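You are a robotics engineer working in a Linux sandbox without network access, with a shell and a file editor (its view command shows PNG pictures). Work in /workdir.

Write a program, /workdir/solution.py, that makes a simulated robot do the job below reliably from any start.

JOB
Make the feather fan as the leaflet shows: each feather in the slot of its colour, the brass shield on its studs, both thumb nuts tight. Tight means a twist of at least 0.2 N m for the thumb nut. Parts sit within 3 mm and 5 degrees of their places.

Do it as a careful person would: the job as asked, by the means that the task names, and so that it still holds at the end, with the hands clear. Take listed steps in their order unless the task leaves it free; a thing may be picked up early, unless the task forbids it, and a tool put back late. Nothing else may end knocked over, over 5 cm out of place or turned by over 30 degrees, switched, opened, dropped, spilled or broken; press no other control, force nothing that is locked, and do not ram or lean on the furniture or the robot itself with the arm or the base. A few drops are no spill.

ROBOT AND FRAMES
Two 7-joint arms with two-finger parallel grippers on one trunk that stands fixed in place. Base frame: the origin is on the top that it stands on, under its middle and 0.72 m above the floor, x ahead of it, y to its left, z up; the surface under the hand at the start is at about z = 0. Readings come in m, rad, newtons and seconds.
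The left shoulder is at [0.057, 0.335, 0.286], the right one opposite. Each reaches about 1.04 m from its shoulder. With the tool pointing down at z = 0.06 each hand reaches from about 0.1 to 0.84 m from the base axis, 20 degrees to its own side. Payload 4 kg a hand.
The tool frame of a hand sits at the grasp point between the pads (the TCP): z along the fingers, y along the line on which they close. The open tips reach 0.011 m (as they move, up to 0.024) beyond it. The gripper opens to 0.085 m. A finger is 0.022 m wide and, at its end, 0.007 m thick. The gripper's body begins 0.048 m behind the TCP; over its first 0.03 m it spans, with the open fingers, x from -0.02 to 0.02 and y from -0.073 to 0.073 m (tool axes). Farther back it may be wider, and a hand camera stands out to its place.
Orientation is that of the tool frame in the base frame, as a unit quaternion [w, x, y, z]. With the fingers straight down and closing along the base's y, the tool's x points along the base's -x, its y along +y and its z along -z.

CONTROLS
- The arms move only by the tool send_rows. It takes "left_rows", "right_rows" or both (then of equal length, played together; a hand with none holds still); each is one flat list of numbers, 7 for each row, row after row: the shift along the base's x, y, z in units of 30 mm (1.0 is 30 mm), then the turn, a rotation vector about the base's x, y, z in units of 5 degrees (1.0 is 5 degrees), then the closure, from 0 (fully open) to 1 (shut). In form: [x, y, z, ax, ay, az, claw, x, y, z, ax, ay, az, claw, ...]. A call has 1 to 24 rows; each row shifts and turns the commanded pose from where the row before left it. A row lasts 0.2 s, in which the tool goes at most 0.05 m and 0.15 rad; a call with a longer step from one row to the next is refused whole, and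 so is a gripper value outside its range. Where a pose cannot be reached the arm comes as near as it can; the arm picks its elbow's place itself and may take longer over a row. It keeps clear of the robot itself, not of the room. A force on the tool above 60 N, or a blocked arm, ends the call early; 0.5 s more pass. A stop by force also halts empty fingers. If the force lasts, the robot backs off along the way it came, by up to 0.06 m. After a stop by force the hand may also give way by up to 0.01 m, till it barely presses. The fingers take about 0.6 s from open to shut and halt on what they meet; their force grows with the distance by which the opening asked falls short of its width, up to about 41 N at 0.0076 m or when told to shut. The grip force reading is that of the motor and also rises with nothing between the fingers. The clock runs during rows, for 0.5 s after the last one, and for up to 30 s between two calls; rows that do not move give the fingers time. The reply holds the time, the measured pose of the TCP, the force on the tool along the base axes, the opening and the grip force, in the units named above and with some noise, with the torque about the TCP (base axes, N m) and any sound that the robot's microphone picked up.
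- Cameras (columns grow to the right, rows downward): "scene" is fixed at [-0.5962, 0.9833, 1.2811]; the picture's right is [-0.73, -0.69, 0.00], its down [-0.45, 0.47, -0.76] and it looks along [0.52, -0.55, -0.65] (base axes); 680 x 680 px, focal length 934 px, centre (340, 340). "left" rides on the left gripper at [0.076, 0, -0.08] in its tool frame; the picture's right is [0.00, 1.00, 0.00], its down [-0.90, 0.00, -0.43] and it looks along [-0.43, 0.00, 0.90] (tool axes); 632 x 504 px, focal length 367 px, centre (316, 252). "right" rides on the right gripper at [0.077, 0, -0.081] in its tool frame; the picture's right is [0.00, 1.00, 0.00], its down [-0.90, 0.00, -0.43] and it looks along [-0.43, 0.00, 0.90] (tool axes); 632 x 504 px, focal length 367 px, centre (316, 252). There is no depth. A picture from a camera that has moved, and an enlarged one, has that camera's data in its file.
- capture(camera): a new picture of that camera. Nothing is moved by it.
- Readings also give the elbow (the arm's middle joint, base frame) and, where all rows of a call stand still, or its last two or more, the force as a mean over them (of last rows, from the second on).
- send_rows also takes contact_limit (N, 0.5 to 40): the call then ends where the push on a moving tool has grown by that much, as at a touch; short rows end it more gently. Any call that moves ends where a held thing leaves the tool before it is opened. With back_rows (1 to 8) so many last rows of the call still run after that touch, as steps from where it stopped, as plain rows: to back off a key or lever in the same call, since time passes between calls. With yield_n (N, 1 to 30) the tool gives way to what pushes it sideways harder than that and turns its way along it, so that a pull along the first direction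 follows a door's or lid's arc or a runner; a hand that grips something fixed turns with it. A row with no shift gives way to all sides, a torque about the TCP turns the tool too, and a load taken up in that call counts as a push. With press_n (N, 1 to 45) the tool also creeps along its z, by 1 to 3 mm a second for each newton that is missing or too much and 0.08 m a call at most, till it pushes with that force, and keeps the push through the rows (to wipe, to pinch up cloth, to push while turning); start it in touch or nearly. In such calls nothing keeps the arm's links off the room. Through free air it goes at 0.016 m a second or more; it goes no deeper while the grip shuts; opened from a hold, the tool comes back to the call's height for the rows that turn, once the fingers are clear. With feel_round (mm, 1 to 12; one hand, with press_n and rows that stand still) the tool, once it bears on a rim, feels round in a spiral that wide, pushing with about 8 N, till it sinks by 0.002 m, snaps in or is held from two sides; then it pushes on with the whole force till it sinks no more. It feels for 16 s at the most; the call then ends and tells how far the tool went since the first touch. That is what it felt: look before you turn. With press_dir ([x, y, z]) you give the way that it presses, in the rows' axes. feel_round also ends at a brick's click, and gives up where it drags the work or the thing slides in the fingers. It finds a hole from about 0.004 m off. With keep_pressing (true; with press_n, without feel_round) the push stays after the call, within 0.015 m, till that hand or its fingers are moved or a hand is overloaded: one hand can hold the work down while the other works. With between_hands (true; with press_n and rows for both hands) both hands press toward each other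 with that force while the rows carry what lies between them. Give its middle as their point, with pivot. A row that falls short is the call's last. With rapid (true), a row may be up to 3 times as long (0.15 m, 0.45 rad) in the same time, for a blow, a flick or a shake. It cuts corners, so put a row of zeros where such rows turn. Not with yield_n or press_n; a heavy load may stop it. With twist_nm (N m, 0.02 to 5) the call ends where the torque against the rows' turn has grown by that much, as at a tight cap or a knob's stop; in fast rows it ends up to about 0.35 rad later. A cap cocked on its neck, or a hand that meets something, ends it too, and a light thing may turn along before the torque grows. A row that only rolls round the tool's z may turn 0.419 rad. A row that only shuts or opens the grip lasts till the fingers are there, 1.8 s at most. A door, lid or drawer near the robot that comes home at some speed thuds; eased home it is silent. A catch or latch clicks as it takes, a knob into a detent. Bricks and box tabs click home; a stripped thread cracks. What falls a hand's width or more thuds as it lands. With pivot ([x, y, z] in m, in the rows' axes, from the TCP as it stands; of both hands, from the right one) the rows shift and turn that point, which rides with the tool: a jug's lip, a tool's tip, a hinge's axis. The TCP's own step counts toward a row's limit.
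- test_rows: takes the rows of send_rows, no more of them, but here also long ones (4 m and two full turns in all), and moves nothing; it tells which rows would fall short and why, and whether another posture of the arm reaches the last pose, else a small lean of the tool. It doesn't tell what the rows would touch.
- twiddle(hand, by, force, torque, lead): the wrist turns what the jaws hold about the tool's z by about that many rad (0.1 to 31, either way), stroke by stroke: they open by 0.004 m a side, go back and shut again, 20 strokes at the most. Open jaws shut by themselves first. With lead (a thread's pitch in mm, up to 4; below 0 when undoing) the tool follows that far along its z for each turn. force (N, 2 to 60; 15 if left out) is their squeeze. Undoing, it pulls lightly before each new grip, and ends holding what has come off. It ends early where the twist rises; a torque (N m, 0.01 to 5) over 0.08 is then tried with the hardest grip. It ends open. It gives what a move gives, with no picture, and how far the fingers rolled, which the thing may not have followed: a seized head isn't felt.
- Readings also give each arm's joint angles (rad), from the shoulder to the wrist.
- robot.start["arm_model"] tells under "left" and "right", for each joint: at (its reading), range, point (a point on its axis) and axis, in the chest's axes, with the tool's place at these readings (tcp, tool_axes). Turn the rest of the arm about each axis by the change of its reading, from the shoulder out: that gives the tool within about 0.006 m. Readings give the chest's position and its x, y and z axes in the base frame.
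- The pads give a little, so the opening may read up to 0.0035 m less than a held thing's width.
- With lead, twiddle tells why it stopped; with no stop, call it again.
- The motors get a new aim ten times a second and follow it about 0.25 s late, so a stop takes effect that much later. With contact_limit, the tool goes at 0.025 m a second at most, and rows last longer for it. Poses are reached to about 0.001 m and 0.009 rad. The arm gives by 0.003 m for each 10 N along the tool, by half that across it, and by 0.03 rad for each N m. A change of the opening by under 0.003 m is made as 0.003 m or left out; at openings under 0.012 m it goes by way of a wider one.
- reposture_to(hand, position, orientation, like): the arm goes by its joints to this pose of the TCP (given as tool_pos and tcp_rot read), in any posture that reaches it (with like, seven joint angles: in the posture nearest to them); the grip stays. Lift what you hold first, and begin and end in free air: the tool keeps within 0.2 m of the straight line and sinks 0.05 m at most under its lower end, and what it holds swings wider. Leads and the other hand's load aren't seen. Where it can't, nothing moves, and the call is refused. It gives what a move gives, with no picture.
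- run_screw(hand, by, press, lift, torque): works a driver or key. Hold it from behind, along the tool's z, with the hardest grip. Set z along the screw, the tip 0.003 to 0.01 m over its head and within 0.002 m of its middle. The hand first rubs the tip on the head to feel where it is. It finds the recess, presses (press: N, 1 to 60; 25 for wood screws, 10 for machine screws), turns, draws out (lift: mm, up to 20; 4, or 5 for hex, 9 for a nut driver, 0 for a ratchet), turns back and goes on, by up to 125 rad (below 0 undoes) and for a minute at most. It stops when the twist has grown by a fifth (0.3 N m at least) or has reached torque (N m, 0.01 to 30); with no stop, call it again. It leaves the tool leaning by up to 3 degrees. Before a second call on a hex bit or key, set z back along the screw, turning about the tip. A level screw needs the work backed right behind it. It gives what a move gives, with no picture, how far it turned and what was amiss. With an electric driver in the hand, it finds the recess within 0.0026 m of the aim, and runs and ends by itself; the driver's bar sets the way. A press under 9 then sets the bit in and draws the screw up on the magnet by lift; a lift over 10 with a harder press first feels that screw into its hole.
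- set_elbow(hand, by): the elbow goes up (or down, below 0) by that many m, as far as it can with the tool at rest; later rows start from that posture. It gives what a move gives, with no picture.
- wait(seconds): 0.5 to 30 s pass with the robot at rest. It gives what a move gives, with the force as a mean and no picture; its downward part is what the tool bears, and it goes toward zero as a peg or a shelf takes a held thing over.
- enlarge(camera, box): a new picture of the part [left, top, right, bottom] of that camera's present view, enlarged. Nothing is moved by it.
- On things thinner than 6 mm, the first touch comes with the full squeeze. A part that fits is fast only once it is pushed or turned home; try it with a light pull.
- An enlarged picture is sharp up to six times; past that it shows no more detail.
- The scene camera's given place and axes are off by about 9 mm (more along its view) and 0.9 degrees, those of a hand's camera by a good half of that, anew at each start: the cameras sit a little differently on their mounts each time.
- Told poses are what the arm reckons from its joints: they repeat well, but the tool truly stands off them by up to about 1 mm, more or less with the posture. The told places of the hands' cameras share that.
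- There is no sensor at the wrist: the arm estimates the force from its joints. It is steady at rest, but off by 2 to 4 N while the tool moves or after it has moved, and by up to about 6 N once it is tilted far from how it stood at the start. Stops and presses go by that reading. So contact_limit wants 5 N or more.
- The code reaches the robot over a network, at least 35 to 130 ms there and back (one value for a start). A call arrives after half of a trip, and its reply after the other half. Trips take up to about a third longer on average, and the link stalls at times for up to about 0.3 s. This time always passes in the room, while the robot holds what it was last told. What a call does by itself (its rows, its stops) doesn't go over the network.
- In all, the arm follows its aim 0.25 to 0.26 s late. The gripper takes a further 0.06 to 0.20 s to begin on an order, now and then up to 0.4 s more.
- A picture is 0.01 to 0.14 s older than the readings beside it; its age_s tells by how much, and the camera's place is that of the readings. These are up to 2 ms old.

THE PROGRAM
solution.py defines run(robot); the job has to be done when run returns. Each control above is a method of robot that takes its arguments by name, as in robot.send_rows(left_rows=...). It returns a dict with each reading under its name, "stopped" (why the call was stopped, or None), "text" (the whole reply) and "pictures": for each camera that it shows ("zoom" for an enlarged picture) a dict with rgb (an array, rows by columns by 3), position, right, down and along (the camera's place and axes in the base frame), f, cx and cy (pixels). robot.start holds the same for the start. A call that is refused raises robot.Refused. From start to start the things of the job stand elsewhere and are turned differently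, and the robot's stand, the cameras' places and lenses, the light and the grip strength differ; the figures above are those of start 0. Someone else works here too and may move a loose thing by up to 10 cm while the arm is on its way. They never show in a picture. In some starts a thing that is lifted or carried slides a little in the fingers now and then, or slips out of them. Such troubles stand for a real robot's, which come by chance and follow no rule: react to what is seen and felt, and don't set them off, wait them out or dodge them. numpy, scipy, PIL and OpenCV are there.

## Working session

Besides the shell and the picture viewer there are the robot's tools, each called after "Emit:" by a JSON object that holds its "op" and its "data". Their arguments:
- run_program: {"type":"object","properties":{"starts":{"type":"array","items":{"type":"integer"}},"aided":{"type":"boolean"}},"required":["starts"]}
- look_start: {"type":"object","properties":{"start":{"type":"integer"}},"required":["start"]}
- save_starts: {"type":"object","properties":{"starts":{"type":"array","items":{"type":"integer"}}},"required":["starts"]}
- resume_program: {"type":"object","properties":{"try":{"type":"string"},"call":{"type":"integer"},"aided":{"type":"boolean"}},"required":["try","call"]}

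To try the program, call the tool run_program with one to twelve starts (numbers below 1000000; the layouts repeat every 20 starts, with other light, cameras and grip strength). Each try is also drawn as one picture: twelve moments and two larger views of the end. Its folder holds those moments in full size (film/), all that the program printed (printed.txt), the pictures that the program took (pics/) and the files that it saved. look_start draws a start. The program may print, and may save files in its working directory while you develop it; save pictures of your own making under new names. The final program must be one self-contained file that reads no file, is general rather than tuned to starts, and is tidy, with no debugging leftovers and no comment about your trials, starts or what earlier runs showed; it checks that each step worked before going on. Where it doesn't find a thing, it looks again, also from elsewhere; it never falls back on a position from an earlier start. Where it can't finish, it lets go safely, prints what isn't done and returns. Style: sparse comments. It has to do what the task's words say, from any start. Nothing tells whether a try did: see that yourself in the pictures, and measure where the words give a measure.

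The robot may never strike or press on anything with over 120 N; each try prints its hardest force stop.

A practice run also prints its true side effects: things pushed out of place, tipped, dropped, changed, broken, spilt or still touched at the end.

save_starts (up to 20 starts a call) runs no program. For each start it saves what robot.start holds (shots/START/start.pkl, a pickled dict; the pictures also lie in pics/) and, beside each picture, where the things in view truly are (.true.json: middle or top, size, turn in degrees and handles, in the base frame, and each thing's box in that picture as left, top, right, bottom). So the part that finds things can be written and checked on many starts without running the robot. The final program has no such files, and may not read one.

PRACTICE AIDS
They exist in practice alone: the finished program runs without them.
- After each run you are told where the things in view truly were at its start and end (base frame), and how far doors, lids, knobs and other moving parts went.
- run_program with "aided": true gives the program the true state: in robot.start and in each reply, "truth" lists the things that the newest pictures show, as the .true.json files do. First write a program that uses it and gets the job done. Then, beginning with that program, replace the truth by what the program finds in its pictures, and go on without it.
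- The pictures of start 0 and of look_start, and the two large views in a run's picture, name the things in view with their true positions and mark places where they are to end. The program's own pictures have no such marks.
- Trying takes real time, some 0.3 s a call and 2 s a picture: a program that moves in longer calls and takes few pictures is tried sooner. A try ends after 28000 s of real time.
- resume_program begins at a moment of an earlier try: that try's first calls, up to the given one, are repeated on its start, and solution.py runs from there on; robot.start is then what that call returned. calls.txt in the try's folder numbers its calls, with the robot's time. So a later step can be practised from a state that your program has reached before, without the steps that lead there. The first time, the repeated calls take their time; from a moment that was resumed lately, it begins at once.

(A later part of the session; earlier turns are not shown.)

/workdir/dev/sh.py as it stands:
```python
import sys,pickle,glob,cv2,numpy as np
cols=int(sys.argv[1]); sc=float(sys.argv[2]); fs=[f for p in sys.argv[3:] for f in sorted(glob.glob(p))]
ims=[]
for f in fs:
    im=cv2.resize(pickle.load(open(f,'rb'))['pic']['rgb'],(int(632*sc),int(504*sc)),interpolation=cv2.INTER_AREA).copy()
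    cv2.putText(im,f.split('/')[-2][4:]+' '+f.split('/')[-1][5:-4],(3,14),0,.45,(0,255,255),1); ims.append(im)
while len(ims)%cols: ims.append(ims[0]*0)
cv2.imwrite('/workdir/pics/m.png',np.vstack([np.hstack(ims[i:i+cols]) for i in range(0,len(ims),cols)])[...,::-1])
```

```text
truly, at the start (base frame, m): marble fan foot middle [0.31, 0.085, 0.045], turned -90.0 degrees; red feather middle [0.3, 0.389, 0.098], turned -90.0 degrees; green feather middle [0.38, 0.419, 0.098], turned -90.0 degrees; brown feather middle [0.3, 0.265, 0.098], turned -90.0 degrees; brown feather middle [0.38, 0.295, 0.098], turned -90.0 degrees; green feather middle [0.38, 0.357, 0.098], turned -90.0 degrees; red feather middle [0.3, 0.327, 0.098], turned -90.0 degrees; yellow feather middle [0.38, -0.265, 0.076], turned -90.0 degrees; blue feather middle [0.3, -0.235, 0.076], turned -90.0 degrees; white feather middle [0.38, -0.327, 0.076], turned -90.0 degrees; blue feather middle [0.3, -0.359, 0.076], turned -90.0 degrees; yellow feather middle [0.3, -0.297, 0.076], turned -90.0 degrees; brass shield middle [0.215, -0.29, 0.044], turned -90.0 degrees; thumb nut middle [0.215, 0.27, 0.016], turned -90.0 degrees; thumb nut middle [0.215, 0.34, 0.016], turned -90.0 degrees; feather fan leaflet middle [0.595, -0.3, 0.133], turned -90.0 degrees
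truly, at the end (base frame, m): marble fan foot middle [0.31, 0.085, 0.045], turned -90.0 degrees; red feather middle [0.365, -0.025, 0.125], turned -88.0 degrees; green feather middle [0.38, 0.419, 0.098], turned -90.0 degrees; brown feather middle [0.3, 0.265, 0.098], turned -90.0 degrees; brown feather middle [0.38, 0.295, 0.098], turned -90.0 degrees; green feather middle [0.38, 0.357, 0.098], turned -90.0 degrees; red feather middle [0.3, 0.327, 0.098], turned -90.0 degrees; yellow feather middle [0.38, -0.265, 0.076], turned -90.0 degrees; blue feather middle [0.3, -0.235, 0.076], turned -90.0 degrees; white feather middle [0.38, -0.327, 0.076], turned -90.0 degrees; blue feather middle [0.3, -0.359, 0.076], turned -90.0 degrees; yellow feather middle [0.3, -0.297, 0.076], turned -90.0 degrees; brass shield middle [0.215, -0.29, 0.044], turned -90.0 degrees; thumb nut middle [0.215, 0.27, 0.016], turned -90.0 degrees; thumb nut middle [0.215, 0.34, 0.016], turned -90.0 degrees; feather board middle [0.33, 0.0, 0.016], turned -90.0 degrees
7, 0.595, 0.607, 2.159, -0.723, 1.3, -0.07] 61.4 -> 67.1 
   rack d=[ 0.   0.  -0.5] yaw -90.0 tilt 0
  grip t 70.5 p [0.2951 0.4064 0.0597] err [-0.3597  0.4553  0.1564] [-0.1  0.1 -0.1] F [-0.1, -0.3, 1.0] M [0.13, -0.09, 0.09] open 0.0115 23.4 
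   lift d=[-0.4 -0.5 -0.1] yaw -90.0 tilt 0 0.0115
refused it found no way there; nothing moved [-0.25  -0.12  -0.223  1.976 -1.478  0.058 -0.297] [ 0.42  0.45 -0.71  1.88 -2.57 -0.88 -0.05]
refused it found no way there; nothing moved [-0.25  -0.12  -0.223  1.976 -1.478  0.058 -0.297] [ 0.32  0.51 -0.87  1.88 -2.47 -0.94 -0.15]
refused it found no way there; nothing moved [-0.25  -0.12  -0.223  1.976 -1.478  0.058 -0.297] [ 0.22  0.58 -1.05  1.88 -2.35 -1.01 -0.26]
go left [1.333, 0.38, 0.538, 1.911, -0.108, 0.775, -2.536] 73.4 -> 93.4 
   off  d=[ 1.1 -6.4 -3.9] yaw -88.0 tilt 47 0.0115
   over d=[ 1.1 -6.2 -3.7] yaw -88.0 tilt 47 0.0115
  in 0 0 u=23.4 t 97.0 p [0.355  0.0173 0.1141] err [  0.7    -15.3363  17.6258] [ 0.1 -0.2 -0. ] F [-1.5, -1.8, 2.8] M [0.62, -0.13, 0.2] open 0.0115 23.9 stopped in row 5 (left hand): the force on the tool changed by as much
  in -2 0 u=23.7 t 100.2 p [0.3527 0.0177 0.1149] err [  0.4    -14.9363  18.4258] [ 0.1  0.2 -0. ] F [0.9, -1.6, 1.0] M [0.51, 0.2, 0.24] open 0.0115 23.3 stopped in row 5 (left hand): the force on the tool changed by as much
  in 2 0 u=23.4 t 103.6 p [0.3565 0.0176 0.1144] err [  0.2    -15.0363  17.9258] [ 0.  -0.1  0.4] F [0.9, -1.8, 1.3] M [0.29, -0.03, 0.08] open 0.0115 23.5 stopped in row 6 (left hand): the force on the tool changed by as much
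  in 0 2 u=23.5 t 106.7 p [0.3539 0.0193 0.1159] err [ -0.4    -14.8684  18.1402] [-0.  -0.  -0.1] F [-0.4, -2.9, 0.1] M [0.78, -0.06, 0.27] open 0.0115 23.4 stopped in row 5 (left hand): the force on the tool changed by as much
  in 0 -2 u=23.2 t 110.1 p [0.3541 0.0162 0.1128] err [ -0.2    -14.9042  17.6113] [-0.3 -0.1  0.3] F [0.2, -1.6, 1.5] M [0.36, -0.06, 0.16] open 0.0115 23.8 stopped in row 6 (left hand): the force on the tool changed by as much
  in -4 0 u=23.6 t 113.5 p [0.3506 0.0173 0.1143] err [  0.3    -15.3363  17.8258] [-0.2 -0.   0.2] F [-1.2, -2.6, 1.1] M [0.66, -0.12, 0.42] open 0.0115 23.8 stopped in row 7 (left hand): the force on the tool changed by as much
  in 4 0 u=23.4 t 116.9 p [0.3579 0.0182 0.1147] err [ -0.4    -14.4363  18.2258] [-0.5 -0.2 -0.3] F [0.5, -1.7, 0.7] M [0.2, 0.16, -0.06] open 0.0115 23.9 stopped in row 6 (left hand): the force on the tool changed by as much
FAILED

start 10: the program crashed; ended at 8 s after 4 calls; force stops 0; side effects: none; picture: runs/016_start10/film.png
truly, at the start (base frame, m): marble fan foot middle [0.31, 0.085, 0.045], turned -90.0 degrees; red feather middle [0.3, 0.389, 0.098], turned -90.0 degrees; green feather middle [0.38, 0.419, 0.098], turned -90.0 degrees; brown feather middle [0.3, 0.265, 0.098], turned -90.0 degrees; brown feather middle [0.38, 0.295, 0.098], turned -90.0 degrees; green feather middle [0.38, 0.357, 0.098], turned -90.0 degrees; red feather middle [0.3, 0.327, 0.098], turned -90.0 degrees; yellow feather middle [0.38, -0.265, 0.076], turned -90.0 degrees; blue feather middle [0.3, -0.235, 0.076], turned -90.0 degrees; white feather middle [0.38, -0.327, 0.076], turned -90.0 degrees; blue feather middle [0.3, -0.359, 0.076], turned -90.0 degrees; yellow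 feather middle [0.3, -0.297, 0.076], turned -90.0 degrees; brass shield middle [0.215, -0.29, 0.044], turned -90.0 degrees; thumb nut middle [0.215, 0.27, 0.016], turned -90.0 degrees; thumb nut middle [0.215, 0.34, 0.016], turned -90.0 degrees; feather fan leaflet middle [0.595, -0.3, 0.133], turned -90.0 degrees
truly, at the end (base frame, m): marble fan foot middle [0.31, 0.085, 0.045], turned -90.0 degrees; red feather middle [0.3, 0.389, 0.098], turned -90.0 degrees; green feather middle [0.38, 0.419, 0.098], turned -90.0 degrees; brown feather middle [0.3, 0.265, 0.098], turned -90.0 degrees; brown feather middle [0.38, 0.295, 0.098], turned -90.0 degrees; green feather middle [0.38, 0.357, 0.098], turned -90.0 degrees; red feather middle [0.3, 0.327, 0.098], turned -90.0 degrees; yellow feather middle [0.38, -0.265, 0.076], turned -90.0 degrees; blue feather middle [0.3, -0.235, 0.076], turned -90.0 degrees; white feather middle [0.38, -0.327, 0.076], turned -90.0 degrees; blue feather middle [0.3, -0.359, 0.076], turned -90.0 degrees; yellow feather middle [0.3, -0.297, 0.076], turned -90.0 degrees; brass shield middle [0.215, -0.29, 0.044], turned -90.0 degrees; thumb nut middle [0.215, 0.27, 0.016], turned -90.0 degrees; thumb nut middle [0.215, 0.34, 0.016], turned -90.0 degrees; feather board middle [0.33, 0.0, 0.016], turned -90.0 degrees
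go right [1.436, -0.724, 0.871, 2.229, 0.538, 1.449, 2.365] 0.0 -> 5.1 
go right [0.915, -0.145, 0.274, 2.149, 0.045, 1.131, 2.482] 5.1 -> 7.6 
Traceback (most recent call last):
  File "solution.py", line 513, in run
    P.go(h,[view(top,hd,tl,.23)]); P.shot(h,'cal_'+h,top,.26)
    ~~~~^^^^^^^^^^^^^^^^^^^^^^^^^
  File "solution.py", line 482, in go
    t=P.rig.state['clock']; P.rig.travel(h,path,P.world()); s=P.rig.state
                            ~~~~~~~~~~~~^^^^^^^^^^^^^^^^^^
  File "solution.py", line 287, in travel
    raise Failed(f'the {hand} arm finds no way to {np.round(path[0][:3, 3], 2)}')
<run_path>.Failed: the right arm finds no way to [0.3  0.08 0.2 ]

start 11: the program crashed; ended at 11 s after 6 calls; force stops 0; side effects: none; picture: runs/016_start11/film.png
truly, at the start (base frame, m): marble fan foot middle [0.31, 0.085, 0.045], turned -90.0 degrees; red feather middle [0.3, 0.389, 0.098], turned -90.0 degrees; green feather middle [0.38, 0.419, 0.098], turned -90.0 degrees; brown feather middle [0.3, 0.265, 0.098], turned -90.0 degrees; brown feather middle [0.38, 0.295, 0.098], turned -90.0 degrees; green feather middle [0.38, 0.357, 0.098], turned -90.0 degrees; red feather middle [0.3, 0.327, 0.098], turned -90.0 degrees; yellow feather middle [0.38, -0.265, 0.076], turned -90.0 degrees; blue feather middle [0.3, -0.235, 0.076], turned -90.0 degrees; white feather middle [0.38, -0.327, 0.076], turned -90.0 degrees; blue feather middle [0.3, -0.359, 0.076], turned -90.0 degrees; yellow feather middle [0.3, -0.297, 0.076], turned -90.0 degrees; brass shield middle [0.215, -0.29, 0.044], turned -90.0 degrees; thumb nut middle [0.215, 0.27, 0.016], turned -90.0 degrees; feather board middle [0.33, 0.0, 0.016], turned -90.0 degrees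; feather fan leaflet middle [0.595, -0.3, 0.133], turned -90.0 degrees
truly, at the end (base frame, m): marble fan foot middle [0.31, 0.085, 0.045], turned -90.0 degrees; red feather middle [0.3, 0.389, 0.098], turned -90.0 degrees; green feather middle [0.38, 0.419, 0.098], turned -90.0 degrees; brown feather middle [0.3, 0.265, 0.098], turned -90.0 degrees; brown feather middle [0.38, 0.295, 0.098], turned -90.0 degrees; green feather middle [0.38, 0.357, 0.098], turned -90.0 degrees; red feather middle [0.3, 0.327, 0.098], turned -90.0 degrees; yellow feather middle [0.38, -0.265, 0.076], turned -90.0 degrees; blue feather middle [0.3, -0.235, 0.076], turned -90.0 degrees; white feather middle [0.38, -0.327, 0.076], turned -90.0 degrees; blue feather middle [0.3, -0.359, 0.076], turned -90.0 degrees; yellow feather middle [0.3, -0.297, 0.076], turned -90.0 degrees; brass shield middle [0.215, -0.29, 0.044], turned -90.0 degrees; thumb nut middle [0.215, 0.27, 0.016], turned -90.0 degrees; feather board middle [0.33, 0.0, 0.016], turned -90.0 degrees; blue duster middle [0.587, 0.42, 0.018], its own corners [[0.578, 0.432, 0.001], [0.553, 0.339, 0.001], [0.671, 0.401, 0.001], [0.606, 0.533, 0.001]], 28% lying open
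go right [1.433, -0.719, 0.878, 2.227, 0.538, 1.443, 2.367] 0.0 -> 5.3 
go right [0.913, -0.145, 0.274, 2.149, 0.044, 1.131, 2.485] 5.3 -> 7.8 
go right [1.129, 0.454, -0.038, 1.663, 0.215, 0.965, 1.861] 7.8 -> 10.7 
Traceback (most recent call last):
  File "solution.py", line 513, in run
    P.go(h,[view(top,hd,tl,.23)]); P.shot(h,'cal_'+h,top,.26)
    ~~~~^^^^^^^^^^^^^^^^^^^^^^^^^
  File "solution.py", line 482, in go
    t=P.rig.state['clock']; P.rig.travel(h,path,P.world()); s=P.rig.state
                            ~~~~~~~~~~~~^^^^^^^^^^^^^^^^^^
  File "solution.py", line 287, in travel
    raise Failed(f'the {hand} arm finds no way to {np.round(path[0][:3, 3], 2)}')
<run_path>.Failed: the right arm finds no way to [0.37 0.08 0.2 ]

start 12: the program crashed; ended at 10 s after 6 calls; force stops 0; side effects: none; picture: runs/016_start12/film.png
truly, at the start (base frame, m): marble fan foot middle [0.31, 0.085, 0.045], turned -90.0 degrees; red feather middle [0.3, 0.389, 0.098], turned -90.0 degrees; green feather middle [0.38, 0.419, 0.098], turned -90.0 degrees; brown feather middle [0.3, 0.265, 0.098], turned -90.0 degrees; brown feather middle [0.38, 0.295, 0.098], turned -90.0 degrees; green feather middle [0.38, 0.357, 0.098], turned -90.0 degrees; red feather middle [0.3, 0.327, 0.098], turned -90.0 degrees; yellow feather middle [0.38, -0.265, 0.076], turned -90.0 degrees; blue feather middle [0.3, -0.235, 0.076], turned -90.0 degrees; white feather middle [0.38, -0.327, 0.076], turned -90.0 degrees; blue feather middle [0.3, -0.359, 0.076], turned -90.0 degrees; yellow feather middle [0.3, -0.297, 0.076], turned -90.0 degrees; brass shield middle [0.215, -0.29, 0.044], turned -90.0 degrees; thumb nut middle [0.215, 0.27, 0.016], turned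 -90.0 degrees; thumb nut middle [0.215, 0.34, 0.016], turned -90.0 degrees; feather fan leaflet middle [0.595, -0.3, 0.133], turned -90.0 degrees
truly, at the end (base frame, m): marble fan foot middle [0.31, 0.085, 0.045], turned -90.0 degrees; red feather middle [0.3, 0.389, 0.098], turned -90.0 degrees; green feather middle [0.38, 0.419, 0.098], turned -90.0 degrees; brown feather middle [0.3, 0.265, 0.098], turned -90.0 degrees; brown feather middle [0.38, 0.295, 0.098], turned -90.0 degrees; green feather middle [0.38, 0.357, 0.098], turned -90.0 degrees; red feather middle [0.3, 0.327, 0.098], turned -90.0 degrees; yellow feather middle [0.38, -0.265, 0.076], turned -90.0 degrees; blue feather middle [0.3, -0.235, 0.076], turned -90.0 degrees; white feather middle [0.38, -0.327, 0.076], turned -90.0 degrees; blue feather middle [0.3, -0.359, 0.076], turned -90.0 degrees; yellow feather middle [0.3, -0.297, 0.076], turned -90.0 degrees; brass shield middle [0.215, -0.29, 0.044], turned -90.0 degrees; thumb nut middle [0.215, 0.27, 0.016], turned -90.0 degrees; thumb nut middle [0.215, 0.34, 0.016], turned -90.0 degrees; feather board middle [0.33, 0.0, 0.016], turned -90.0 degrees
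go right [1.433, -0.719, 0.874, 2.229, 0.538, 1.445, 2.363] 0.0 -> 4.9 
go right [0.897, -0.14, 0.257, 2.147, 0.045, 1.133, 2.482] 4.9 -> 7.4 
go right [1.141, 0.456, -0.024, 1.658, 0.209, 0.969, 1.869] 7.4 -> 10.3 
Traceback (most recent call last):
  File "solution.py", line 513, in run
    P.go(h,[view(top,hd,tl,.23)]); P.shot(h,'cal_'+h,top,.26)
    ~~~~^^^^^^^^^^^^^^^^^^^^^^^^^
  File "solution.py", line 482, in go
    t=P.rig.state['clock']; P.rig.travel(h,path,P.world()); s=P.rig.state
                            ~~~~~~~~~~~~^^^^^^^^^^^^^^^^^^
  File "solution.py", line 287, in travel
    raise Failed(f'the {hand} arm finds no way to {np.round(path[0][:3, 3], 2)}')
<run_path>.Failed: the right arm finds no way to [0.37 0.08 0.2 ]

start 13: the program crashed; ended at 562 s after 298 calls; force stops 0; side effects: mantel blue1 is still touched; picture: runs/016_start13/film.png
truly, at the start (base frame, m): marble fan foot middle [0.31, 0.085, 0.045], turned -90.0 degrees; red feather middle [0.3, 0.389, 0.098], turned -90.0 degrees; green feather middle [0.38, 0.419, 0.098], turned -90.0 degrees; brown feather middle [0.3, 0.265, 0.098], turned -90.0 degrees; brown feather middle [0.38, 0.295, 0.098], turned -90.0 degrees; green feather middle [0.38, 0.357, 0.098], turned -90.0 degrees; red feather middle [0.3, 0.327, 0.098], turned -90.0 degrees; yellow feather middle [0.38, -0.265, 0.076], turned -90.0 degrees; blue feather middle [0.3, -0.235, 0.076], turned -90.0 degrees; white feather middle [0.38, -0.327, 0.076], turned -90.0 degrees; blue feather middle [0.3, -0.359, 0.076], turned -90.0 degrees; yellow feather middle [0.3, -0.297, 0.076], turned -90.0 degrees; brass shield middle [0.215, -0.29, 0.044], turned -90.0 degrees; thumb nut middle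 [0.215, 0.27, 0.016], turned -90.0 degrees; thumb nut middle [0.215, 0.34, 0.016], turned -90.0 degrees; blue duster middle [0.587, 0.42, 0.018], its own corners [[0.578, 0.432, 0.001], [0.553, 0.339, 0.001], [0.671, 0.402, 0.001], [0.605, 0.533, 0.001]], 28% lying open
truly, at the end (base frame, m): marble fan foot middle [0.31, 0.085, 0.045], turned -90.0 degrees; red feather middle [0.36, -0.009, 0.111], turned -90.0 degrees; green feather middle [0.363, 0.146, 0.132], turned -90.0 degrees; brown feather middle [0.362, 0.109, 0.144], turned -90.0 degrees; brown feather middle [0.355, 0.061, 0.144], turned -90.0 degrees; green feather middle [0.355, 0.024, 0.132], turned -90.0 degrees; red feather middle [0.362, 0.179, 0.111], turned -90.0 degrees; yellow feather middle [0.331, 0.15, 0.104], turned -90.0 degrees; blue feather middle [0.332, 0.121, 0.119], turned -90.0 degrees; white feather middle [0.332, 0.088, 0.124], turned -90.0 degrees; blue feather middle [0.843, 0.071, 0.51], turned 15.0 degrees; yellow feather middle [0.332, 0.02, 0.104], turned -90.0 degrees; brass shield middle [0.215, -0.29, 0.044], turned -90.0 degrees; thumb nut middle [0.215, 0.27, 0.016], turned -90.0 degrees; thumb nut middle [0.215, 0.34, 0.016], turned -90.0 degrees; feather fan leaflet middle [0.595, -0.3, 0.133], turned -90.0 degrees
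  -0.265] -> 0 left (15, 25) real 717
go right [-0.545, 0.291, 0.424, 1.517, -0.361, 1.719, -0.588] 487.3 -> 489.9 
go left [1.309, 1.005, -0.054, 0.831, 0.492, 1.349, 1.417] 492.7 -> 505.5 
   rack d=[1. 1. 0.] yaw -90.0 tilt 1
  grip t 509.4 p [ 0.3638 -0.2683  0.0648] err [-0.8553  0.8116  0.2605] [ 0.   0.1 -0.3] F [-0.3, -0.9, 1.3] M [-0.01, 0.13, -0.03] open 0.0116 40.7 
   lift d=[ 1.2  1.6 -0.4] yaw -89.0 tilt 2 0.0116
go left [1.169, 0.197, -0.058, 2.149, 0.609, 0.855, 1.236] 512.4 -> 519.2 
   off  d=[ 0.4  1.3 -1. ] yaw -90.0 tilt 2 0.0116
   over d=[ 1.3  1.8 -0.6] yaw -90.0 tilt 2 0.0116
  in 0 0 u=0.6 t 525.6 p [0.3132 0.0814 0.1149] err [ 0.2 -0.3  0.6] [ 0.1 -0.1  0. ] F [2.7, 0.0, 1.2] M [-0.36, 0.11, 0.09] open 0.0116 40.6 
   done 0 d=[ 2.8  3.  -1.5] yaw -90.0 tilt 5
   done 16 d=[ 2.8  3.7 -0.9] yaw -90.0 tilt 20
## blue [ 0.3   -0.359] -> [0.3   0.265] left (-105, 42) real 772
go left [0.923, 0.806, -0.054, 1.506, 2.089, -0.588, 1.721] 530.8 -> 537.3 
   rack d=[0. 0. 0.] yaw -90.0 tilt 0
  grip t 540.8 p [ 0.3046 -0.342   0.0601] err [0.0597 0.0553 0.5564] [ 0.1 -0.   0.3] F [0.9, -0.5, 0.2] M [0.07, 0.31, -0.12] open 0.0116 40.6 
   lift d=[-0.1 -0.4 -0.3] yaw -91.0 tilt 1 0.0116
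refused it found no way there; nothing moved [ 0.913  0.808 -0.065  1.508  2.079 -0.586  1.733] [ 0.34  0.29 -0.47  1.58  0.87  0.34  0.44]
refused it found no way there; nothing moved [ 0.185  0.583 -0.003  1.34   1.047 -0.499  0.829] [-0.21  0.19  0.05  1.77 -0.08  0.58 -0.34]
refused it found no way there; nothing moved [ 0.185  0.583 -0.003  1.34   1.047 -0.499  0.829] [-0.08  0.02 -0.15  1.8   0.32  0.81 -0.  ]
refused it found no way there; nothing moved [ 0.185  0.583 -0.003  1.34   1.047 -0.499  0.829] [-0.48 -0.08 -0.4   1.52  0.22  0.62 -0.41]
Traceback (most recent call last):
  File "solution.py", line 530, in run
    P.go(h,[off,over,home,back])
    ~~~~^^^^^^^^^^^^^^^^^^^^^^^^
  File "solution.py", line 482, in go
    t=P.rig.state['clock']; P.rig.travel(h,path,P.world()); s=P.rig.state
                            ~~~~~~~~~~~~^^^^^^^^^^^^^^^^^^
  File "solution.py", line 287, in travel
    raise Failed(f'the {hand} arm finds no way to {np.round(path[0][:3, 3], 2)}')
<run_path>.Failed: the left arm finds no way to [0.31 0.32 0.14]

start 14: the program ran to its end; ended at 1376 s after 684 calls; force stops 0; side effects: none; picture: runs/016_start14/film.png
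truly, at the start (base frame, m): marble fan foot middle [0.31, 0.085, 0.045], turned -90.0 degrees; red feather middle [0.3, 0.389, 0.098], turned -90.0 degrees; green feather middle [0.38, 0.419, 0.098], turned -90.0 degrees; brown feather middle [0.3, 0.265, 0.098], turned -90.0 degrees; brown feather middle [0.38, 0.295, 0.098], turned -90.0 degrees; green feather middle [0.38, 0.357, 0.098], turned -90.0 degrees; red feather middle [0.3, 0.327, 0.098], turned -90.0 degrees; yellow feather middle [0.38, -0.265, 0.076], turned -90.0 degrees; blue feather middle [0.3, -0.235, 0.076], turned -90.0 degrees; white feather middle [0.38, -0.327, 0.076], turned -90.0 degrees; blue feather middle [0.3, -0.359, 0.076], turned -90.0 degrees; yellow feather middle [0.3, -0.297, 0.076], turned -90.0 degrees; brass shield middle [0.215, -0.29, 0.044], turned -90.0 degrees; thumb nut middle [0.215, 0.27, 0.016], turned -90.0 degrees; thumb nut middle [0.215, 0.34, 0.016], turned -90.0 degrees; feather fan leaflet middle [0.595, -0.3, 0.133], turned -90.0 degrees
truly, at the end (base frame, m): marble fan foot middle [0.31, 0.084, 0.045], turned -90.0 degrees; red feather middle [0.359, -0.01, 0.111], turned -90.0 degrees; green feather middle [0.36, 0.146, 0.132], turned -90.0 degrees; brown feather middle [0.36, 0.108, 0.144], turned -90.0 degrees; brown feather middle [0.359, 0.06, 0.144], turned -90.0 degrees; green feather middle [0.355, 0.023, 0.132], turned -90.0 degrees; red feather middle [0.362, 0.178, 0.111], turned -90.0 degrees; yellow feather middle [0.33, 0.15, 0.104], turned -90.0 degrees; blue feather middle [0.332, 0.12, 0.119], turned -90.0 degrees; white feather middle [0.324, -0.1, 0.014], turned -165.0 degrees; blue feather middle [0.465, -0.359, 0.014],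 turned -153.0 degrees; yellow feather middle [0.331, 0.019, 0.104], turned -90.0 degrees; brass shield middle [0.285, 0.084, 0.057], turned -90.0 degrees; thumb nut middle [0.272, 0.016, 0.04], turned -90.0 degrees; thumb nut middle [0.272, 0.152, 0.04], turned -149.0 degrees; blue duster middle [0.587, 0.42, 0.018], its own corners [[0.578, 0.432, 0.001], [0.553, 0.339, 0.001], [0.671, 0.402, 0.001], [0.605, 0.533, 0.001]], 28% lying open
ght hand): the torque grew by the amount asked; th
  still t 1330.2 p [0.2687 0.1534 0.0628] F [1.4, -0.4, 1.2] M [-0.42, 0.08, 0.1] open 0.026 21.5 
   truth [([0.272, 0.016, 0.04], -90.0, 0), ([0.272, 0.152, 0.04], -147.0, 0)]
  stroke 43 t 1334.0 p [0.2688 0.1511 0.0625] err [-0.3104 -3.4588 -0.2128] [-1.4  0.4 67.6] F [0.8, -0.2, 0.6] M [-0.29, -0.12, 0.18] open 0.0253 19.4 stopped in row 4 (right hand): the torque grew by the amount asked; th
  still t 1335.2 p [0.2687 0.1511 0.0625] F [1.5, 0.0, 0.4] M [-0.24, -0.12, 0.25] open 0.0253 18.8 
   truth [([0.272, 0.016, 0.04], -90.0, 0), ([0.272, 0.152, 0.04], -148.0, 0)]
  stroke 44 t 1341.6 p [0.2692 0.1547 0.0626] err [ 0.0896  0.1412 -0.1128] [-0.1  0.2  0.3] F [1.3, -0.4, 1.9] M [-0.26, 0.03, 0.39] open 0.0248 17.8 
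  hard t 1346.2 p [0.2692 0.1505 0.0628] F [-0.3, -0.9, -0.1] M [-0.36, -0.04, 0.23] open 0.0255 44.2 
  tight t 1349.4 p [0.2681 0.1505 0.0626] err [-1.0212  0.0562 -0.1457] [  0.3   0.1 -10.8] F [0.6, 0.8, 0.2] M [-0.39, 0.18, 0.28] open 0.0248 44.1 stopped in row 13 (right hand): the torque grew by the amount asked; t
  still t 1350.6 p [0.2681 0.1505 0.0626] F [1.6, 0.5, 0.4] M [-0.52, 0.29, 0.23] open 0.0248 43.3 
  free t 1352.9 p [0.2681 0.1505 0.0626] F [1.4, 0.3, 0.2] M [-0.45, 0.23, 0.26] open 0.0335 0.0 
  hard t 1356.3 p [0.2692 0.1506 0.0632] F [0.5, 0.1, 1.4] M [-0.34, 0.18, 0.18] open 0.0255 43.3 
  tight t 1360.1 p [0.2685 0.1504 0.0629] err [-0.6212 -0.0438  0.1543] [ 0.4 -0.2 -8.9] F [-0.2, -0.1, 0.1] M [-0.16, 0.14, 0.43] open 0.0248 43.6 stopped in row 10 (right hand): the torque grew by the amount asked; t
  still t 1361.4 p [0.2685 0.1504 0.0629] F [0.5, 0.1, 0.3] M [-0.44, 0.11, 0.43] open 0.0248 43.3 
  free t 1363.6 p [0.2685 0.1504 0.0629] F [0.5, 0.2, -0.1] M [-0.35, 0.06, 0.56] open 0.0335 0.0 
   truth [([0.272, 0.016, 0.04], -90.0, 0), ([0.272, 0.152, 0.04], -149.0, 0)]
go right [-0.557, 0.295, 0.41, 1.513, -0.361, 1.723, -0.593] 1365.8 -> 1375.9 
END -40 d=[-0.2 -5.9 -0.3] yaw -90.0 tilt 44
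END -24 d=[-4.2 -5.8 -1.6] yaw -90.0 tilt 28
END -8 d=[-0.2 -5.7 -1.9] yaw -90.0 tilt 12
END 8 d=[ 0.8  3.7 -2.1] yaw -90.0 tilt 12
END 24 d=[ 0.8  4.9 -2. ] yaw -90.0 tilt 27
END 40 d=[ 2.8  4.4 -1.6] yaw -90.0 tilt 44
END -32 d=[ 1.8 -4.6 -1.3] yaw -90.0 tilt 36
END -16 d=[  2.8  64.5 -20.5] yaw -90.0 tilt 20
END 0 d=[  -5.2 -185.  -111.5] yaw -165.0 tilt 93
END 16 d=[ 2.8  2.8 -1.2] yaw -90.0 tilt 20
END 32 d=[ 0.8  3.7 -1.8] yaw -90.0 tilt 36
real 2356.4811379909515

start 15: the program crashed; ended at 10 s after 6 calls; force stops 0; side effects: none; picture: runs/016_start15/film.png
truly, at the start (base frame, m): marble fan foot middle [0.31, 0.085, 0.045], turned -90.0 degrees; red feather middle [0.3, 0.389, 0.098], turned -90.0 degrees; green feather middle [0.38, 0.419, 0.098], turned -90.0 degrees; brown feather middle [0.3, 0.265, 0.098], turned -90.0 degrees; brown feather middle [0.38, 0.295, 0.098], turned -90.0 degrees; green feather middle [0.38, 0.357, 0.098], turned -90.0 degrees; red feather middle [0.3, 0.327, 0.098], turned -90.0 degrees; yellow feather middle [0.38, -0.265, 0.076], turned -90.0 degrees; blue feather middle [0.3, -0.235, 0.076], turned -90.0 degrees; white feather middle [0.38, -0.327, 0.076], turned -90.0 degrees; blue feather middle [0.3, -0.359, 0.076], turned -90.0 degrees; yellow feather middle [0.3, -0.297, 0.076], turned -90.0 degrees; brass shield middle [0.215, -0.29, 0.044], turned -90.0 degrees; thumb nut middle [0.215, 0.27, 0.016], turned -90.0 degrees; thumb nut middle [0.215, 0.34, 0.016], turned -90.0 degrees; feather fan leaflet middle [0.595, -0.3, 0.133], turned -90.0 degrees
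truly, at the end (base frame, m): marble fan foot middle [0.31, 0.085, 0.045], turned -90.0 degrees; red feather middle [0.3, 0.389, 0.098], turned -90.0 degrees; green feather middle [0.38, 0.419, 0.098], turned -90.0 degrees; brown feather middle [0.3, 0.265, 0.098], turned -90.0 degrees; brown feather middle [0.38, 0.295, 0.098], turned -90.0 degrees; green feather middle [0.38, 0.357, 0.098], turned -90.0 degrees; red feather middle [0.3, 0.327, 0.098], turned -90.0 degrees; yellow feather middle [0.38, -0.265, 0.076], turned -90.0 degrees; blue feather middle [0.3, -0.235, 0.076], turned -90.0 degrees; white feather middle [0.38, -0.327, 0.076], turned -90.0 degrees; blue feather middle [0.3, -0.359, 0.076], turned -90.0 degrees; yellow feather middle [0.3, -0.297, 0.076], turned -90.0 degrees; brass shield middle [0.215, -0.29, 0.044], turned -90.0 degrees; thumb nut middle [0.215, 0.27, 0.016], turned -90.0 degrees; thumb nut middle [0.215, 0.34, 0.016], turned -90.0 degrees; feather board middle [0.33, 0.0, 0.016], turned -90.0 degrees
go right [1.433, -0.724, 0.871, 2.229, 0.539, 1.445, 2.361] 0.0 -> 4.8 
go right [0.904, -0.143, 0.265, 2.147, 0.044, 1.133, 2.485] 4.8 -> 7.3 
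go right [1.148, 0.456, -0.014, 1.658, 0.202, 0.97, 1.874] 7.3 -> 10.1 
Traceback (most recent call last):
  File "solution.py", line 513, in run
    P.go(h,[view(top,hd,tl,.23)]); P.shot(h,'cal_'+h,top,.26)
    ~~~~^^^^^^^^^^^^^^^^^^^^^^^^^
  File "solution.py", line 482, in go
    t=P.rig.state['clock']; P.rig.travel(h,path,P.world()); s=P.rig.state
                            ~~~~~~~~~~~~^^^^^^^^^^^^^^^^^^
  File "solution.py", line 287, in travel
    raise Failed(f'the {hand} arm finds no way to {np.round(path[0][:3, 3], 2)}')
<run_path>.Failed: the right arm finds no way to [0.37 0.08 0.2 ]
```

```bash
cd /workdir; for s in 1 4 5 8 9 13 14; do echo == $s; grep -E "^##|lift|off |over| in |refused" runs/016_start$s/printed.txt | cut -c1-75 | awk '/^##/{printf "\n%s\n   ",$0;next} /^  in/{printf " %s %s %s;",$2,$3,$4;next} /refused/{printf " REF";next} {printf "%s |",$0}' | sed 's/  */ /g; s/yaw //g; s/tilt /t/g'; echo; done
```

```text
== 1

## red [0.3 0.389] -> -40 left (-75, 42) real 71
 lift d=[-1.1 0.3 -0.5] -90.0 t1 0.0116 | REF REF REF off d=[-0.8 -0.1 0.2] -89.0 t40 0.0116 | over d=[-1.1 -0.1 0.2] -89.0 t40 0.0116 | 0 0 u=-0.8;
## green [0.38 0.357] -> -24 left (195, 30) real 156
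 lift d=[ 0.3 -1.8 0. ] -91.0 t1 0.0116 | off d=[-0.8 -1.6 0.3] -90.0 t25 0.0116 | over d=[-0.2 -1.6 -0.5] -91.0 t25 0.0116 | 0 0 u=-0.8;
## brown [0.38 0.295] -> -8 left (195, 30) real 206
 lift d=[-0.7 -0.4 -0.5] -90.0 t0 0.0116 | off d=[ 0.3 0.1 -0.5] -90.0 t8 0.0116 | over d=[-0.2 -0.2 -0. ] -90.0 t8 0.0116 | 0 0 u=-0.5;
## brown [0.3 0.265] -> 8 left (195, 30) real 249
 lift d=[ 0.4 -0.5 -0.6] -90.0 t1 0.0116 | off d=[-0.2 -0.3 -0.6] -90.0 t8 0.0116 | over d=[-0.1 -0.5 -0.2] -90.0 t8 0.0116 | 0 0 u=-0.6;
## green [0.38 0.419] -> 24 left (-105, 42) real 287
 lift d=[ 1.6 -0.9 -0.3] -90.0 t1 0.0116 | off d=[ 0.8 -0.5 -0.2] -90.0 t24 0.0116 | over d=[ 1.6 0.6 -0.4] -90.0 t24 0.0116 | 0 0 u=-1.0;
## red [0.3 0.327] -> 40 left (195, 30) real 329
 lift d=[-0.3 -0.4 -1. ] -90.0 t1 0.0116 | off d=[-0.5 -0.2 -1.3] -89.0 t39 0.0116 | over d=[ 0.2 -0.2 -0.5] -90.0 t39 0.0116 | 0 0 u=-0.4;
## yellow [ 0.38 -0.265] -> [0.38 0.419] left (-105, 42) real 381
 lift d=[-0.2 0.6 0.1] -90.0 t0 0.0116 | off d=[ 0.4 0.7 -0.7] -90.0 t0 0.0116 | over d=[ 0.1 0.4 -0.3] -90.0 t0 0.0116 | 0 0 u=0.0;
## yellow [0.38 0.419] -> 32 right (45, 35) real 438
 lift d=[ 0.4 2.5 -3.1] -90.0 t1 0.0116 | off d=[ 1.3 2.7 -2.2] -90.0 t33 0.0116 | over d=[ 2.6 3.5 -3.4] -90.0 t35 0.0116 | 0 0 u=2.2;
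## blue [ 0.3 -0.235] -> [0.38 0.357] left (195, 30) real 501
 lift d=[-0.7 -1.2 -0.7] -91.0 t1 0.0116 | off d=[-2.6 -1.4 -2.7] -90.0 t4 0.0116 | over d=[-1.9 -1.5 -2.5] -90.0 t4 0.0116 | 0 0 u=22.3; -2 0 u=13.0; 2 0 u=22.9; 0 2 u=22.6; 0 -2 u=22.6; -4 0 u=14.5; 4 0 u=22.6;
== 4

## red [0.3 0.389] -> -40 left (-75, 42) real 70
 lift d=[ 0.1 -0.6 -0.6] -90.0 t0 0.0115 | REF REF REF off d=[ 0. 0.1 -0.7] -90.0 t40 0.0115 | over d=[ 0.8 -3.8 -0.4] -89.0 t44 0.0115 | 0 0 u=-0.6;
## green [0.38 0.357] -> -24 left (195, 30) real 150
 lift d=[ 0.4 0. -0.7] -90.0 t1 0.0115 | off d=[-0.5 -0.6 -0.6] -90.0 t24 0.0115 | over d=[ 0.2 -0.1 -0.8] -90.0 t25 0.0115 | 0 0 u=-1.0;
## brown [0.38 0.295] -> -8 left (195, 30) real 201
 lift d=[-1.9 -1.5 -0.5] -90.0 t2 0.0115 | off d=[-1.3 -1.3 -0.6] -90.0 t9 0.0115 | over d=[-5.1 -2.4 -1.3] -90.0 t10 0.0115 | 0 0 u=21.5; -2 0 u=4.9; 2 0 u=21.8; 0 2 u=21.5; 0 -2 u=21.8; -4 0 u=10.4; 4 0 u=21.2;
== 5

## red [0.3 0.389] -> -40 left (-75, 42) real 68
 lift d=[ -0.3 1. -22.6] -77.0 t2 0.0029 | REF REF REF off d=[ 0.7 -1.2 -25.6] -71.0 t40 0.0023 | over d=[ 0.4 -0.6 -25.4] -71.0 t40 0.0023 | 0 0 u=22.0; -2 0 u=21.8; 2 0 u=22.0; 0 2 u=22.3; 0 -2 u=20.9; -4 0 u=22.0; 4 0 u=21.1;
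== 8

## red [0.3 0.389] -> -40 left (-75, 42) real 63
 lift d=[ 0.7 -1.3 -1.2] -90.0 t2 0.0116 | REF REF REF off d=[ 0.8 -1.5 0. ] -90.0 t41 0.0116 | over d=[ 0.3 -1.2 0.6] -90.0 t41 0.0116 | 0 0 u=-0.6;
## green [0.38 0.357] -> -24 left (195, 30) real 144
 lift d=[-0.1 0.4 -0.6] -89.0 t1 0.0116 | off d=[-0.5 1.1 0.1] -90.0 t23 0.0116 | over d=[-1.2 0.8 -0.6] -90.0 t24 0.0116 | 0 0 u=-1.3;
## brown [0.38 0.295] -> -8 left (195, 30) real 200
 lift d=[-0. -0.7 -0.1] -90.0 t0 0.0116 | off d=[-4.3 -1. -1.2] -90.0 t10 0.0116 | over d=[-3.7 -1.4 -1.4] -89.0 t10 0.0116 | 0 0 u=21.5; -2 0 u=2.7; 2 0 u=21.5; 0 2 u=21.2; 0 -2 u=21.2; -4 0 u=10.7; 4 0 u=21.0;
== 9

## red [0.3 0.389] -> -40 left (-75, 42) real 74
 lift d=[-0.4 -0.5 -0.1] -90.0 t0 0.0115 | REF REF REF off d=[ 1.1 -6.4 -3.9] -88.0 t47 0.0115 | over d=[ 1.1 -6.2 -3.7] -88.0 t47 0.0115 | 0 0 u=23.4; -2 0 u=23.7; 2 0 u=23.4; 0 2 u=23.5; 0 -2 u=23.2; -4 0 u=23.6; 4 0 u=23.4;
== 13

## red [0.3 0.389] -> -40 left (-75, 42) real 73
 lift d=[ 1.5 -0.6 -0.5] -90.0 t0 0.0116 | REF REF REF off d=[ 0.4 -0.5 -0.9] -90.0 t40 0.0116 | over d=[-0. -0.4 -0.9] -90.0 t40 0.0116 | 0 0 u=-0.8;
## green [0.38 0.357] -> -24 left (195, 30) real 150
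 lift d=[ 0. -0.2 -0.6] -90.0 t0 0.0116 | off d=[-0.1 0.1 -0.1] -90.0 t24 0.0116 | over d=[ 0.3 -0.1 -0.5] -90.0 t24 0.0116 | 0 0 u=-0.5;
## brown [0.38 0.295] -> -8 left (195, 30) real 201
 lift d=[-0.3 -0.3 -0.4] -90.0 t0 0.0116 | off d=[-0.4 -0. -0.5] -90.0 t8 0.0116 | over d=[ 0. -0.5 -0.7] -91.0 t8 0.0116 | 0 0 u=0.1;
## brown [0.3 0.265] -> 8 left (195, 30) real 245
 lift d=[-0. -1. -0.3] -90.0 t1 0.0116 | off d=[ 0.1 -0.3 -0.6] -90.0 t7 0.0116 | over d=[-0.5 -0.8 -0.5] -90.0 t7 0.0116 | 0 0 u=-1.0;
## green [0.38 0.419] -> 24 left (-105, 42) real 285
 lift d=[ 0.3 -0.4 -1. ] -90.0 t1 0.0116 | off d=[ 1. 0.2 -0.2] -90.0 t24 0.0116 | over d=[-0.3 0.1 -0.6] -90.0 t24 0.0116 | 0 0 u=-0.7;
## red [0.3 0.327] -> 40 left (195, 30) real 326
 lift d=[ 0.1 -1.8 -0.2] -91.0 t2 0.0116 | off d=[-0.7 -1.7 -0.3] -90.0 t38 0.0116 | over d=[ 0.2 -1.2 -0. ] -91.0 t39 0.0116 | 0 0 u=-0.2;
## yellow [ 0.38 -0.265] -> [0.38 0.419] left (-105, 42) real 377
 lift d=[-0.1 0.7 -0.6] -90.0 t1 0.0116 | off d=[-0.4 0.3 0.1] -90.0 t1 0.0116 | over d=[-1.1 0.4 -0.6] -89.0 t1 0.0116 | 0 0 u=-0.1;
## yellow [0.38 0.419] -> 32 right (45, 35) real 430
 lift d=[ 0.1 -1.3 -1.3] -91.0 t0 0.0116 | off d=[-0. 0.9 0.2] -91.0 t32 0.0116 | over d=[-0. -0.3 -0.4] -91.0 t32 0.0116 | 0 0 u=-0.2;
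## blue [ 0.3 -0.235] -> [0.38 0.357] left (195, 30) real 494
 lift d=[-0.3 -0.2 -0.1] -90.0 t1 0.0116 | off d=[-0.5 -0.5 0.1] -90.0 t1 0.0116 | over d=[ 0. -0.6 0.2] -90.0 t1 0.0116 | 0 0 u=-0.1;
## blue [0.38 0.357] -> 16 right (15, 25) real 561
 lift d=[ 0.3 -0.1 1.4] -90.0 t1 0.0116 | off d=[0.7 0.6 1.1] -90.0 t17 0.0116 | over d=[-0.2 0.1 0.6] -90.0 t17 0.0116 | 0 0 u=-0.8;
## yellow [ 0.3 -0.297] -> -32 left (-45, 35) real 619
 lift d=[ 0.9 -0.3 -1. ] -89.0 t0 0.0116 | off d=[ 0.3 0. -1. ] -90.0 t32 0.0116 | over d=[ 0.4 0.1 -1.1] -89.0 t32 0.0116 | 0 0 u=0.9;
## white [ 0.38 -0.327] -> [ 0.38 -0.265] right (165, 30) real 671
 lift d=[ 0. 0.9 -0.8] -91.0 t1 0.0116 | off d=[ 0.2 0.2 -0.2] -91.0 t1 0.0116 | over d=[ 0.5 0.9 -0.2] -91.0 t1 0.0116 | 0 0 u=-0.2;
## white [ 0.38 -0.265] -> 0 left (15, 25) real 717
 lift d=[ 1.2 1.6 -0.4] -89.0 t2 0.0116 | off d=[ 0.4 1.3 -1. ] -90.0 t2 0.0116 | over d=[ 1.3 1.8 -0.6] -90.0 t2 0.0116 | 0 0 u=0.6;
## blue [ 0.3 -0.359] -> [0.3 0.265] left (-105, 42) real 772
== 14

## red [0.3 0.389] -> -40 left (-75, 42) real 69
 lift d=[-0. -0.1 -0.9] -90.0 t0 0.0115 | REF REF REF off d=[-0.6 0.3 -0.5] -90.0 t40 0.0115 | over d=[-0.5 0.5 0.2] -90.0 t40 0.0115 | 0 0 u=0.1;
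## green [0.38 0.357] -> -24 left (195, 30) real 150
 lift d=[-0.5 -0.2 -0.6] -90.0 t1 0.0115 | off d=[-2.2 -0.8 -0.6] -90.0 t25 0.0115 | over d=[-2.7 -1.4 -0.4] -90.0 t25 0.0115 | 0 0 u=-0.5;
## brown [0.38 0.295] -> -8 left (195, 30) real 208
 lift d=[-0.2 -0.6 -0.8] -90.0 t0 0.0115 | off d=[-0.5 -0.2 -0.4] -90.0 t8 0.0115 | over d=[ 0.1 -0.3 0.1] -90.0 t8 0.0115 | 0 0 u=-0.6;
## brown [0.3 0.265] -> 8 left (195, 30) real 250
 lift d=[-0.2 -0.1 -0.2] -90.0 t0 0.0115 | off d=[ 0.2 0.1 -0.7] -90.0 t8 0.0115 | over d=[ 0.3 0. -0.7] -90.0 t7 0.0115 | 0 0 u=-0.2;
## green [0.38 0.419] -> 24 left (-105, 42) real 291
 lift d=[-0.2 0.3 0. ] -90.0 t1 0.0115 | off d=[ 0.9 1. -2.3] -89.0 t25 0.0115 | over d=[ 0.5 1.3 -2.4] -89.0 t25 0.0115 | 0 0 u=0.8;
## red [0.3 0.327] -> 40 left (195, 30) real 334
 lift d=[-0.5 -0.6 -1.5] -90.0 t1 0.0115 | off d=[-0.4 -1.2 -1.3] -91.0 t39 0.0115 | over d=[-0.3 -0.2 -0.8] -90.0 t39 0.0115 | 0 0 u=-0.3;
## yellow [ 0.38 -0.265] -> [0.38 0.419] left (-105, 42) real 391
 lift d=[ 0.4 -0.2 -0.8] -90.0 t1 0.0115 | off d=[ 0.1 -0.1 0. ] -90.0 t1 0.0115 | over d=[-0.3 0.3 -0.9] -91.0 t0 0.0115 | 0 0 u=-0.0;
## yellow [0.38 0.419] -> 32 right (45, 35) real 444
 lift d=[ 1.1 -0.2 -0.7] -90.0 t1 0.0115 | off d=[ 1. -0.1 -0.7] -90.0 t32 0.0115 | over d=[ 1.4 0.2 -0.3] -90.0 t32 0.0115 | 0 0 u=-0.9;
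## blue [ 0.3 -0.235] -> [0.38 0.357] left (195, 30) real 507
 lift d=[-1.3 1.4 -0.5] -90.0 t1 0.0115 | off d=[-1.2 1. -0.4] -90.0 t1 0.0115 | over d=[-0.6 1.2 -0.8] -89.0 t1 0.0115 | 0 0 u=0.1;
## blue [0.38 0.357] -> 16 right (15, 25) real 577
 lift d=[ 0.6 -0.1 -0.5] -90.0 t1 0.0115 | off d=[ 0.3 -0.2 -0.4] -90.0 t16 0.0115 | over d=[-0.3 -0.2 0.3] -90.0 t16 0.0115 | 0 0 u=-0.9;
## yellow [ 0.3 -0.297] -> -32 left (-45, 35) real 629
 lift d=[ 0. -0.4 -0.2] -90.0 t1 0.0115 | off d=[-0.2 -0.6 -0.7] -90.0 t32 0.0115 | over d=[ 0.1 0.4 -0.3] -90.0 t32 0.0115 | 0 0 u=-0.3;
## white [ 0.38 -0.327] -> [ 0.38 -0.265] right (165, 30) real 685
 lift d=[-0.2 1. -0.3] -91.0 t1 0.0115 | off d=[-0.4 1. -0.4] -91.0 t1 0.0115 | over d=[-0.8 0.5 -0. ] -90.0 t1 0.0115 | 0 0 u=-0.3;
## white [ 0.38 -0.265] -> 0 left (15, 25) real 725
 lift d=[ 1.2 0.8 -0.7] -90.0 t2 0.0115 | off d=[ 17.5 -178.4 -196.7] -165.0 t93 0.0 | over d=[ -3.8 -183.9 -136.5] -165.0 t93 0.0 | 0 0 u=-0.1;
## blue [ 0.3 -0.359] -> [0.3 0.265] left (-105, 42) real 773
 lift d=[ 0.8 -0.4 -0.5] -90.0 t0 0.0115 | off d=[ 23. -179.1 -32.6] -90.0 t20 0.0 | over d=[ 31. -144.3 17.6] -90.0 t20 0.0 | 0 0 u=-0.2;
## blue [0.3 0.265] -> -16 right (15, 35) real 836
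 lift d=[ 62.2 -136.3 -36. ] -90.0 t20 0.0 | off d=[ 32.3 73.6 -100.4] -90.0 t20 0.0 | over d=[ 2.5 63.7 -45.8] -90.0 t20 0.0 | 0 0 u=-0.7; lifted t 662.2 p [ 0.2465 -0.2386 0.1493] F [0.3, -0.2, -1.5] M [0.06, 0 | hover t 669.7 p [0.2754 0.0872 0.0844] err [0.2324 0.5647 0.1287] [-0.2 - | hover t 710.9 p [0.2705 0.0149 0.0781] err [ 1.2721 -0.4995 -0.1762] [ 0. | felt t 717.5 p [0.2687 0.0144 0.0683] err [-0.5279 -0.9995 -6.9762] [ 0.7 | stroke 11 t 802.5 p [0.269 0.0186 0.0618] err [-0.0106 0.5414 -0.9959] | stroke 24 t 887.2 p [0.2686 0.015 0.0626] err [-0.4106 -3.0586 -0.1959] | stroke 29 t 916.9 p [0.269 0.015 0.062] err [-0.0106 -3.0586 -0.7959] [-0 | stroke 30 t 922.2 p [0.2679 0.0149 0.0626] err [-1.1106 -3.1586 -0.1959] | stroke 31 t 928.0 p [0.2685 0.0153 0.0627] err [-0.5106 -2.7586 -0.0959] | stroke 32 t 935.3 p [0.269 0.0173 0.0628] err [-0.0106 -0.7586 0.0041] | stroke 33 t 940.8 p [0.2681 0.0146 0.0627] err [-0.9106 -3.4586 -0.0959] | stroke 39 t 978.8 p [0.2689 0.0134 0.0628] err [-0.1106 -4.6586 0.0041] | stroke 40 t 986.4 p [0.2683 0.0177 0.0621] err [-0.7106 -0.3586 -0.6959] | stroke 41 t 992.8 p [0.2689 0.0154 0.0624] err [-0.1106 -2.6586 -0.3959] | stroke 44 t 1011.4 p [0.2689 0.0151 0.0624] err [-0.1106 -2.9586 -0.3959] | tight t 1019.0 p [0.2693 0.0139 0.0625] err [ 0.2788 -0.0438 -0.2436] [-0 | tight t 1026.8 p [0.2693 0.0137 0.0624] err [ 0.2788 -0.2438 -0.3436] [-0 | hover t 1049.8 p [0.2711 0.153 0.0781] err [ 1.8721 1.6005 -0.1762] [ 0 | felt t 1055.9 p [0.2688 0.1509 0.0689] err [-0.4279 -0.4995 -6.3762] [-0. | stroke 0 t 1068.6 p [0.2685 0.1532 0.0625] err [-0.6104 -1.3588 -0.2128] | stroke 7 t 1113.1 p [0.2691 0.1546 0.0623] err [-0.0104 0.0412 -0.4128] | stroke 26 t 1227.8 p [0.2696 0.1541 0.0623] err [ 0.4896 -0.4588 -0.4128] | stroke 30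 t 1252.1 p [0.2691 0.1506 0.0624] err [-0.0104 -3.9588 -0.3128] | stroke 31 t 1259.7 p [0.268 0.1534 0.0625] err [-1.1104 -1.1588 -0.2128] | stroke 32 t 1264.8 p [0.2692 0.1509 0.063 ] err [ 0.0896 -3.6588 0.2872] | stroke 33 t 1271.7 p [0.2684 0.1532 0.0625] err [-0.7104 -1.3588 -0.2128] | stroke 35 t 1284.5 p [0.2684 0.1525 0.0627] err [-0.7104 -2.0588 -0.0128] | stroke 39 t 1310.0 p [0.2695 0.1511 0.0627] err [ 0.3896 -3.4588 -0.0128] | stroke 42 t 1329.0 p [0.2687 0.1534 0.0628] err [-0.4104 -1.1588 0.0872] | stroke 43 t 1334.0 p [0.2688 0.1511 0.0625] err [-0.3104 -3.4588 -0.2128] | tight t 1349.4 p [0.2681 0.1505 0.0626] err [-1.0212 0.0562 -0.1457] [ | tight t 1360.1 p [0.2685 0.1504 0.0629] err [-0.6212 -0.0438 0.1543] [ 0 |
```

```bash
cd /workdir; python dev/sh.py 3 0.66 'runs/016_start5/shot_01[1-6]*'
```

```text
(no output)
```

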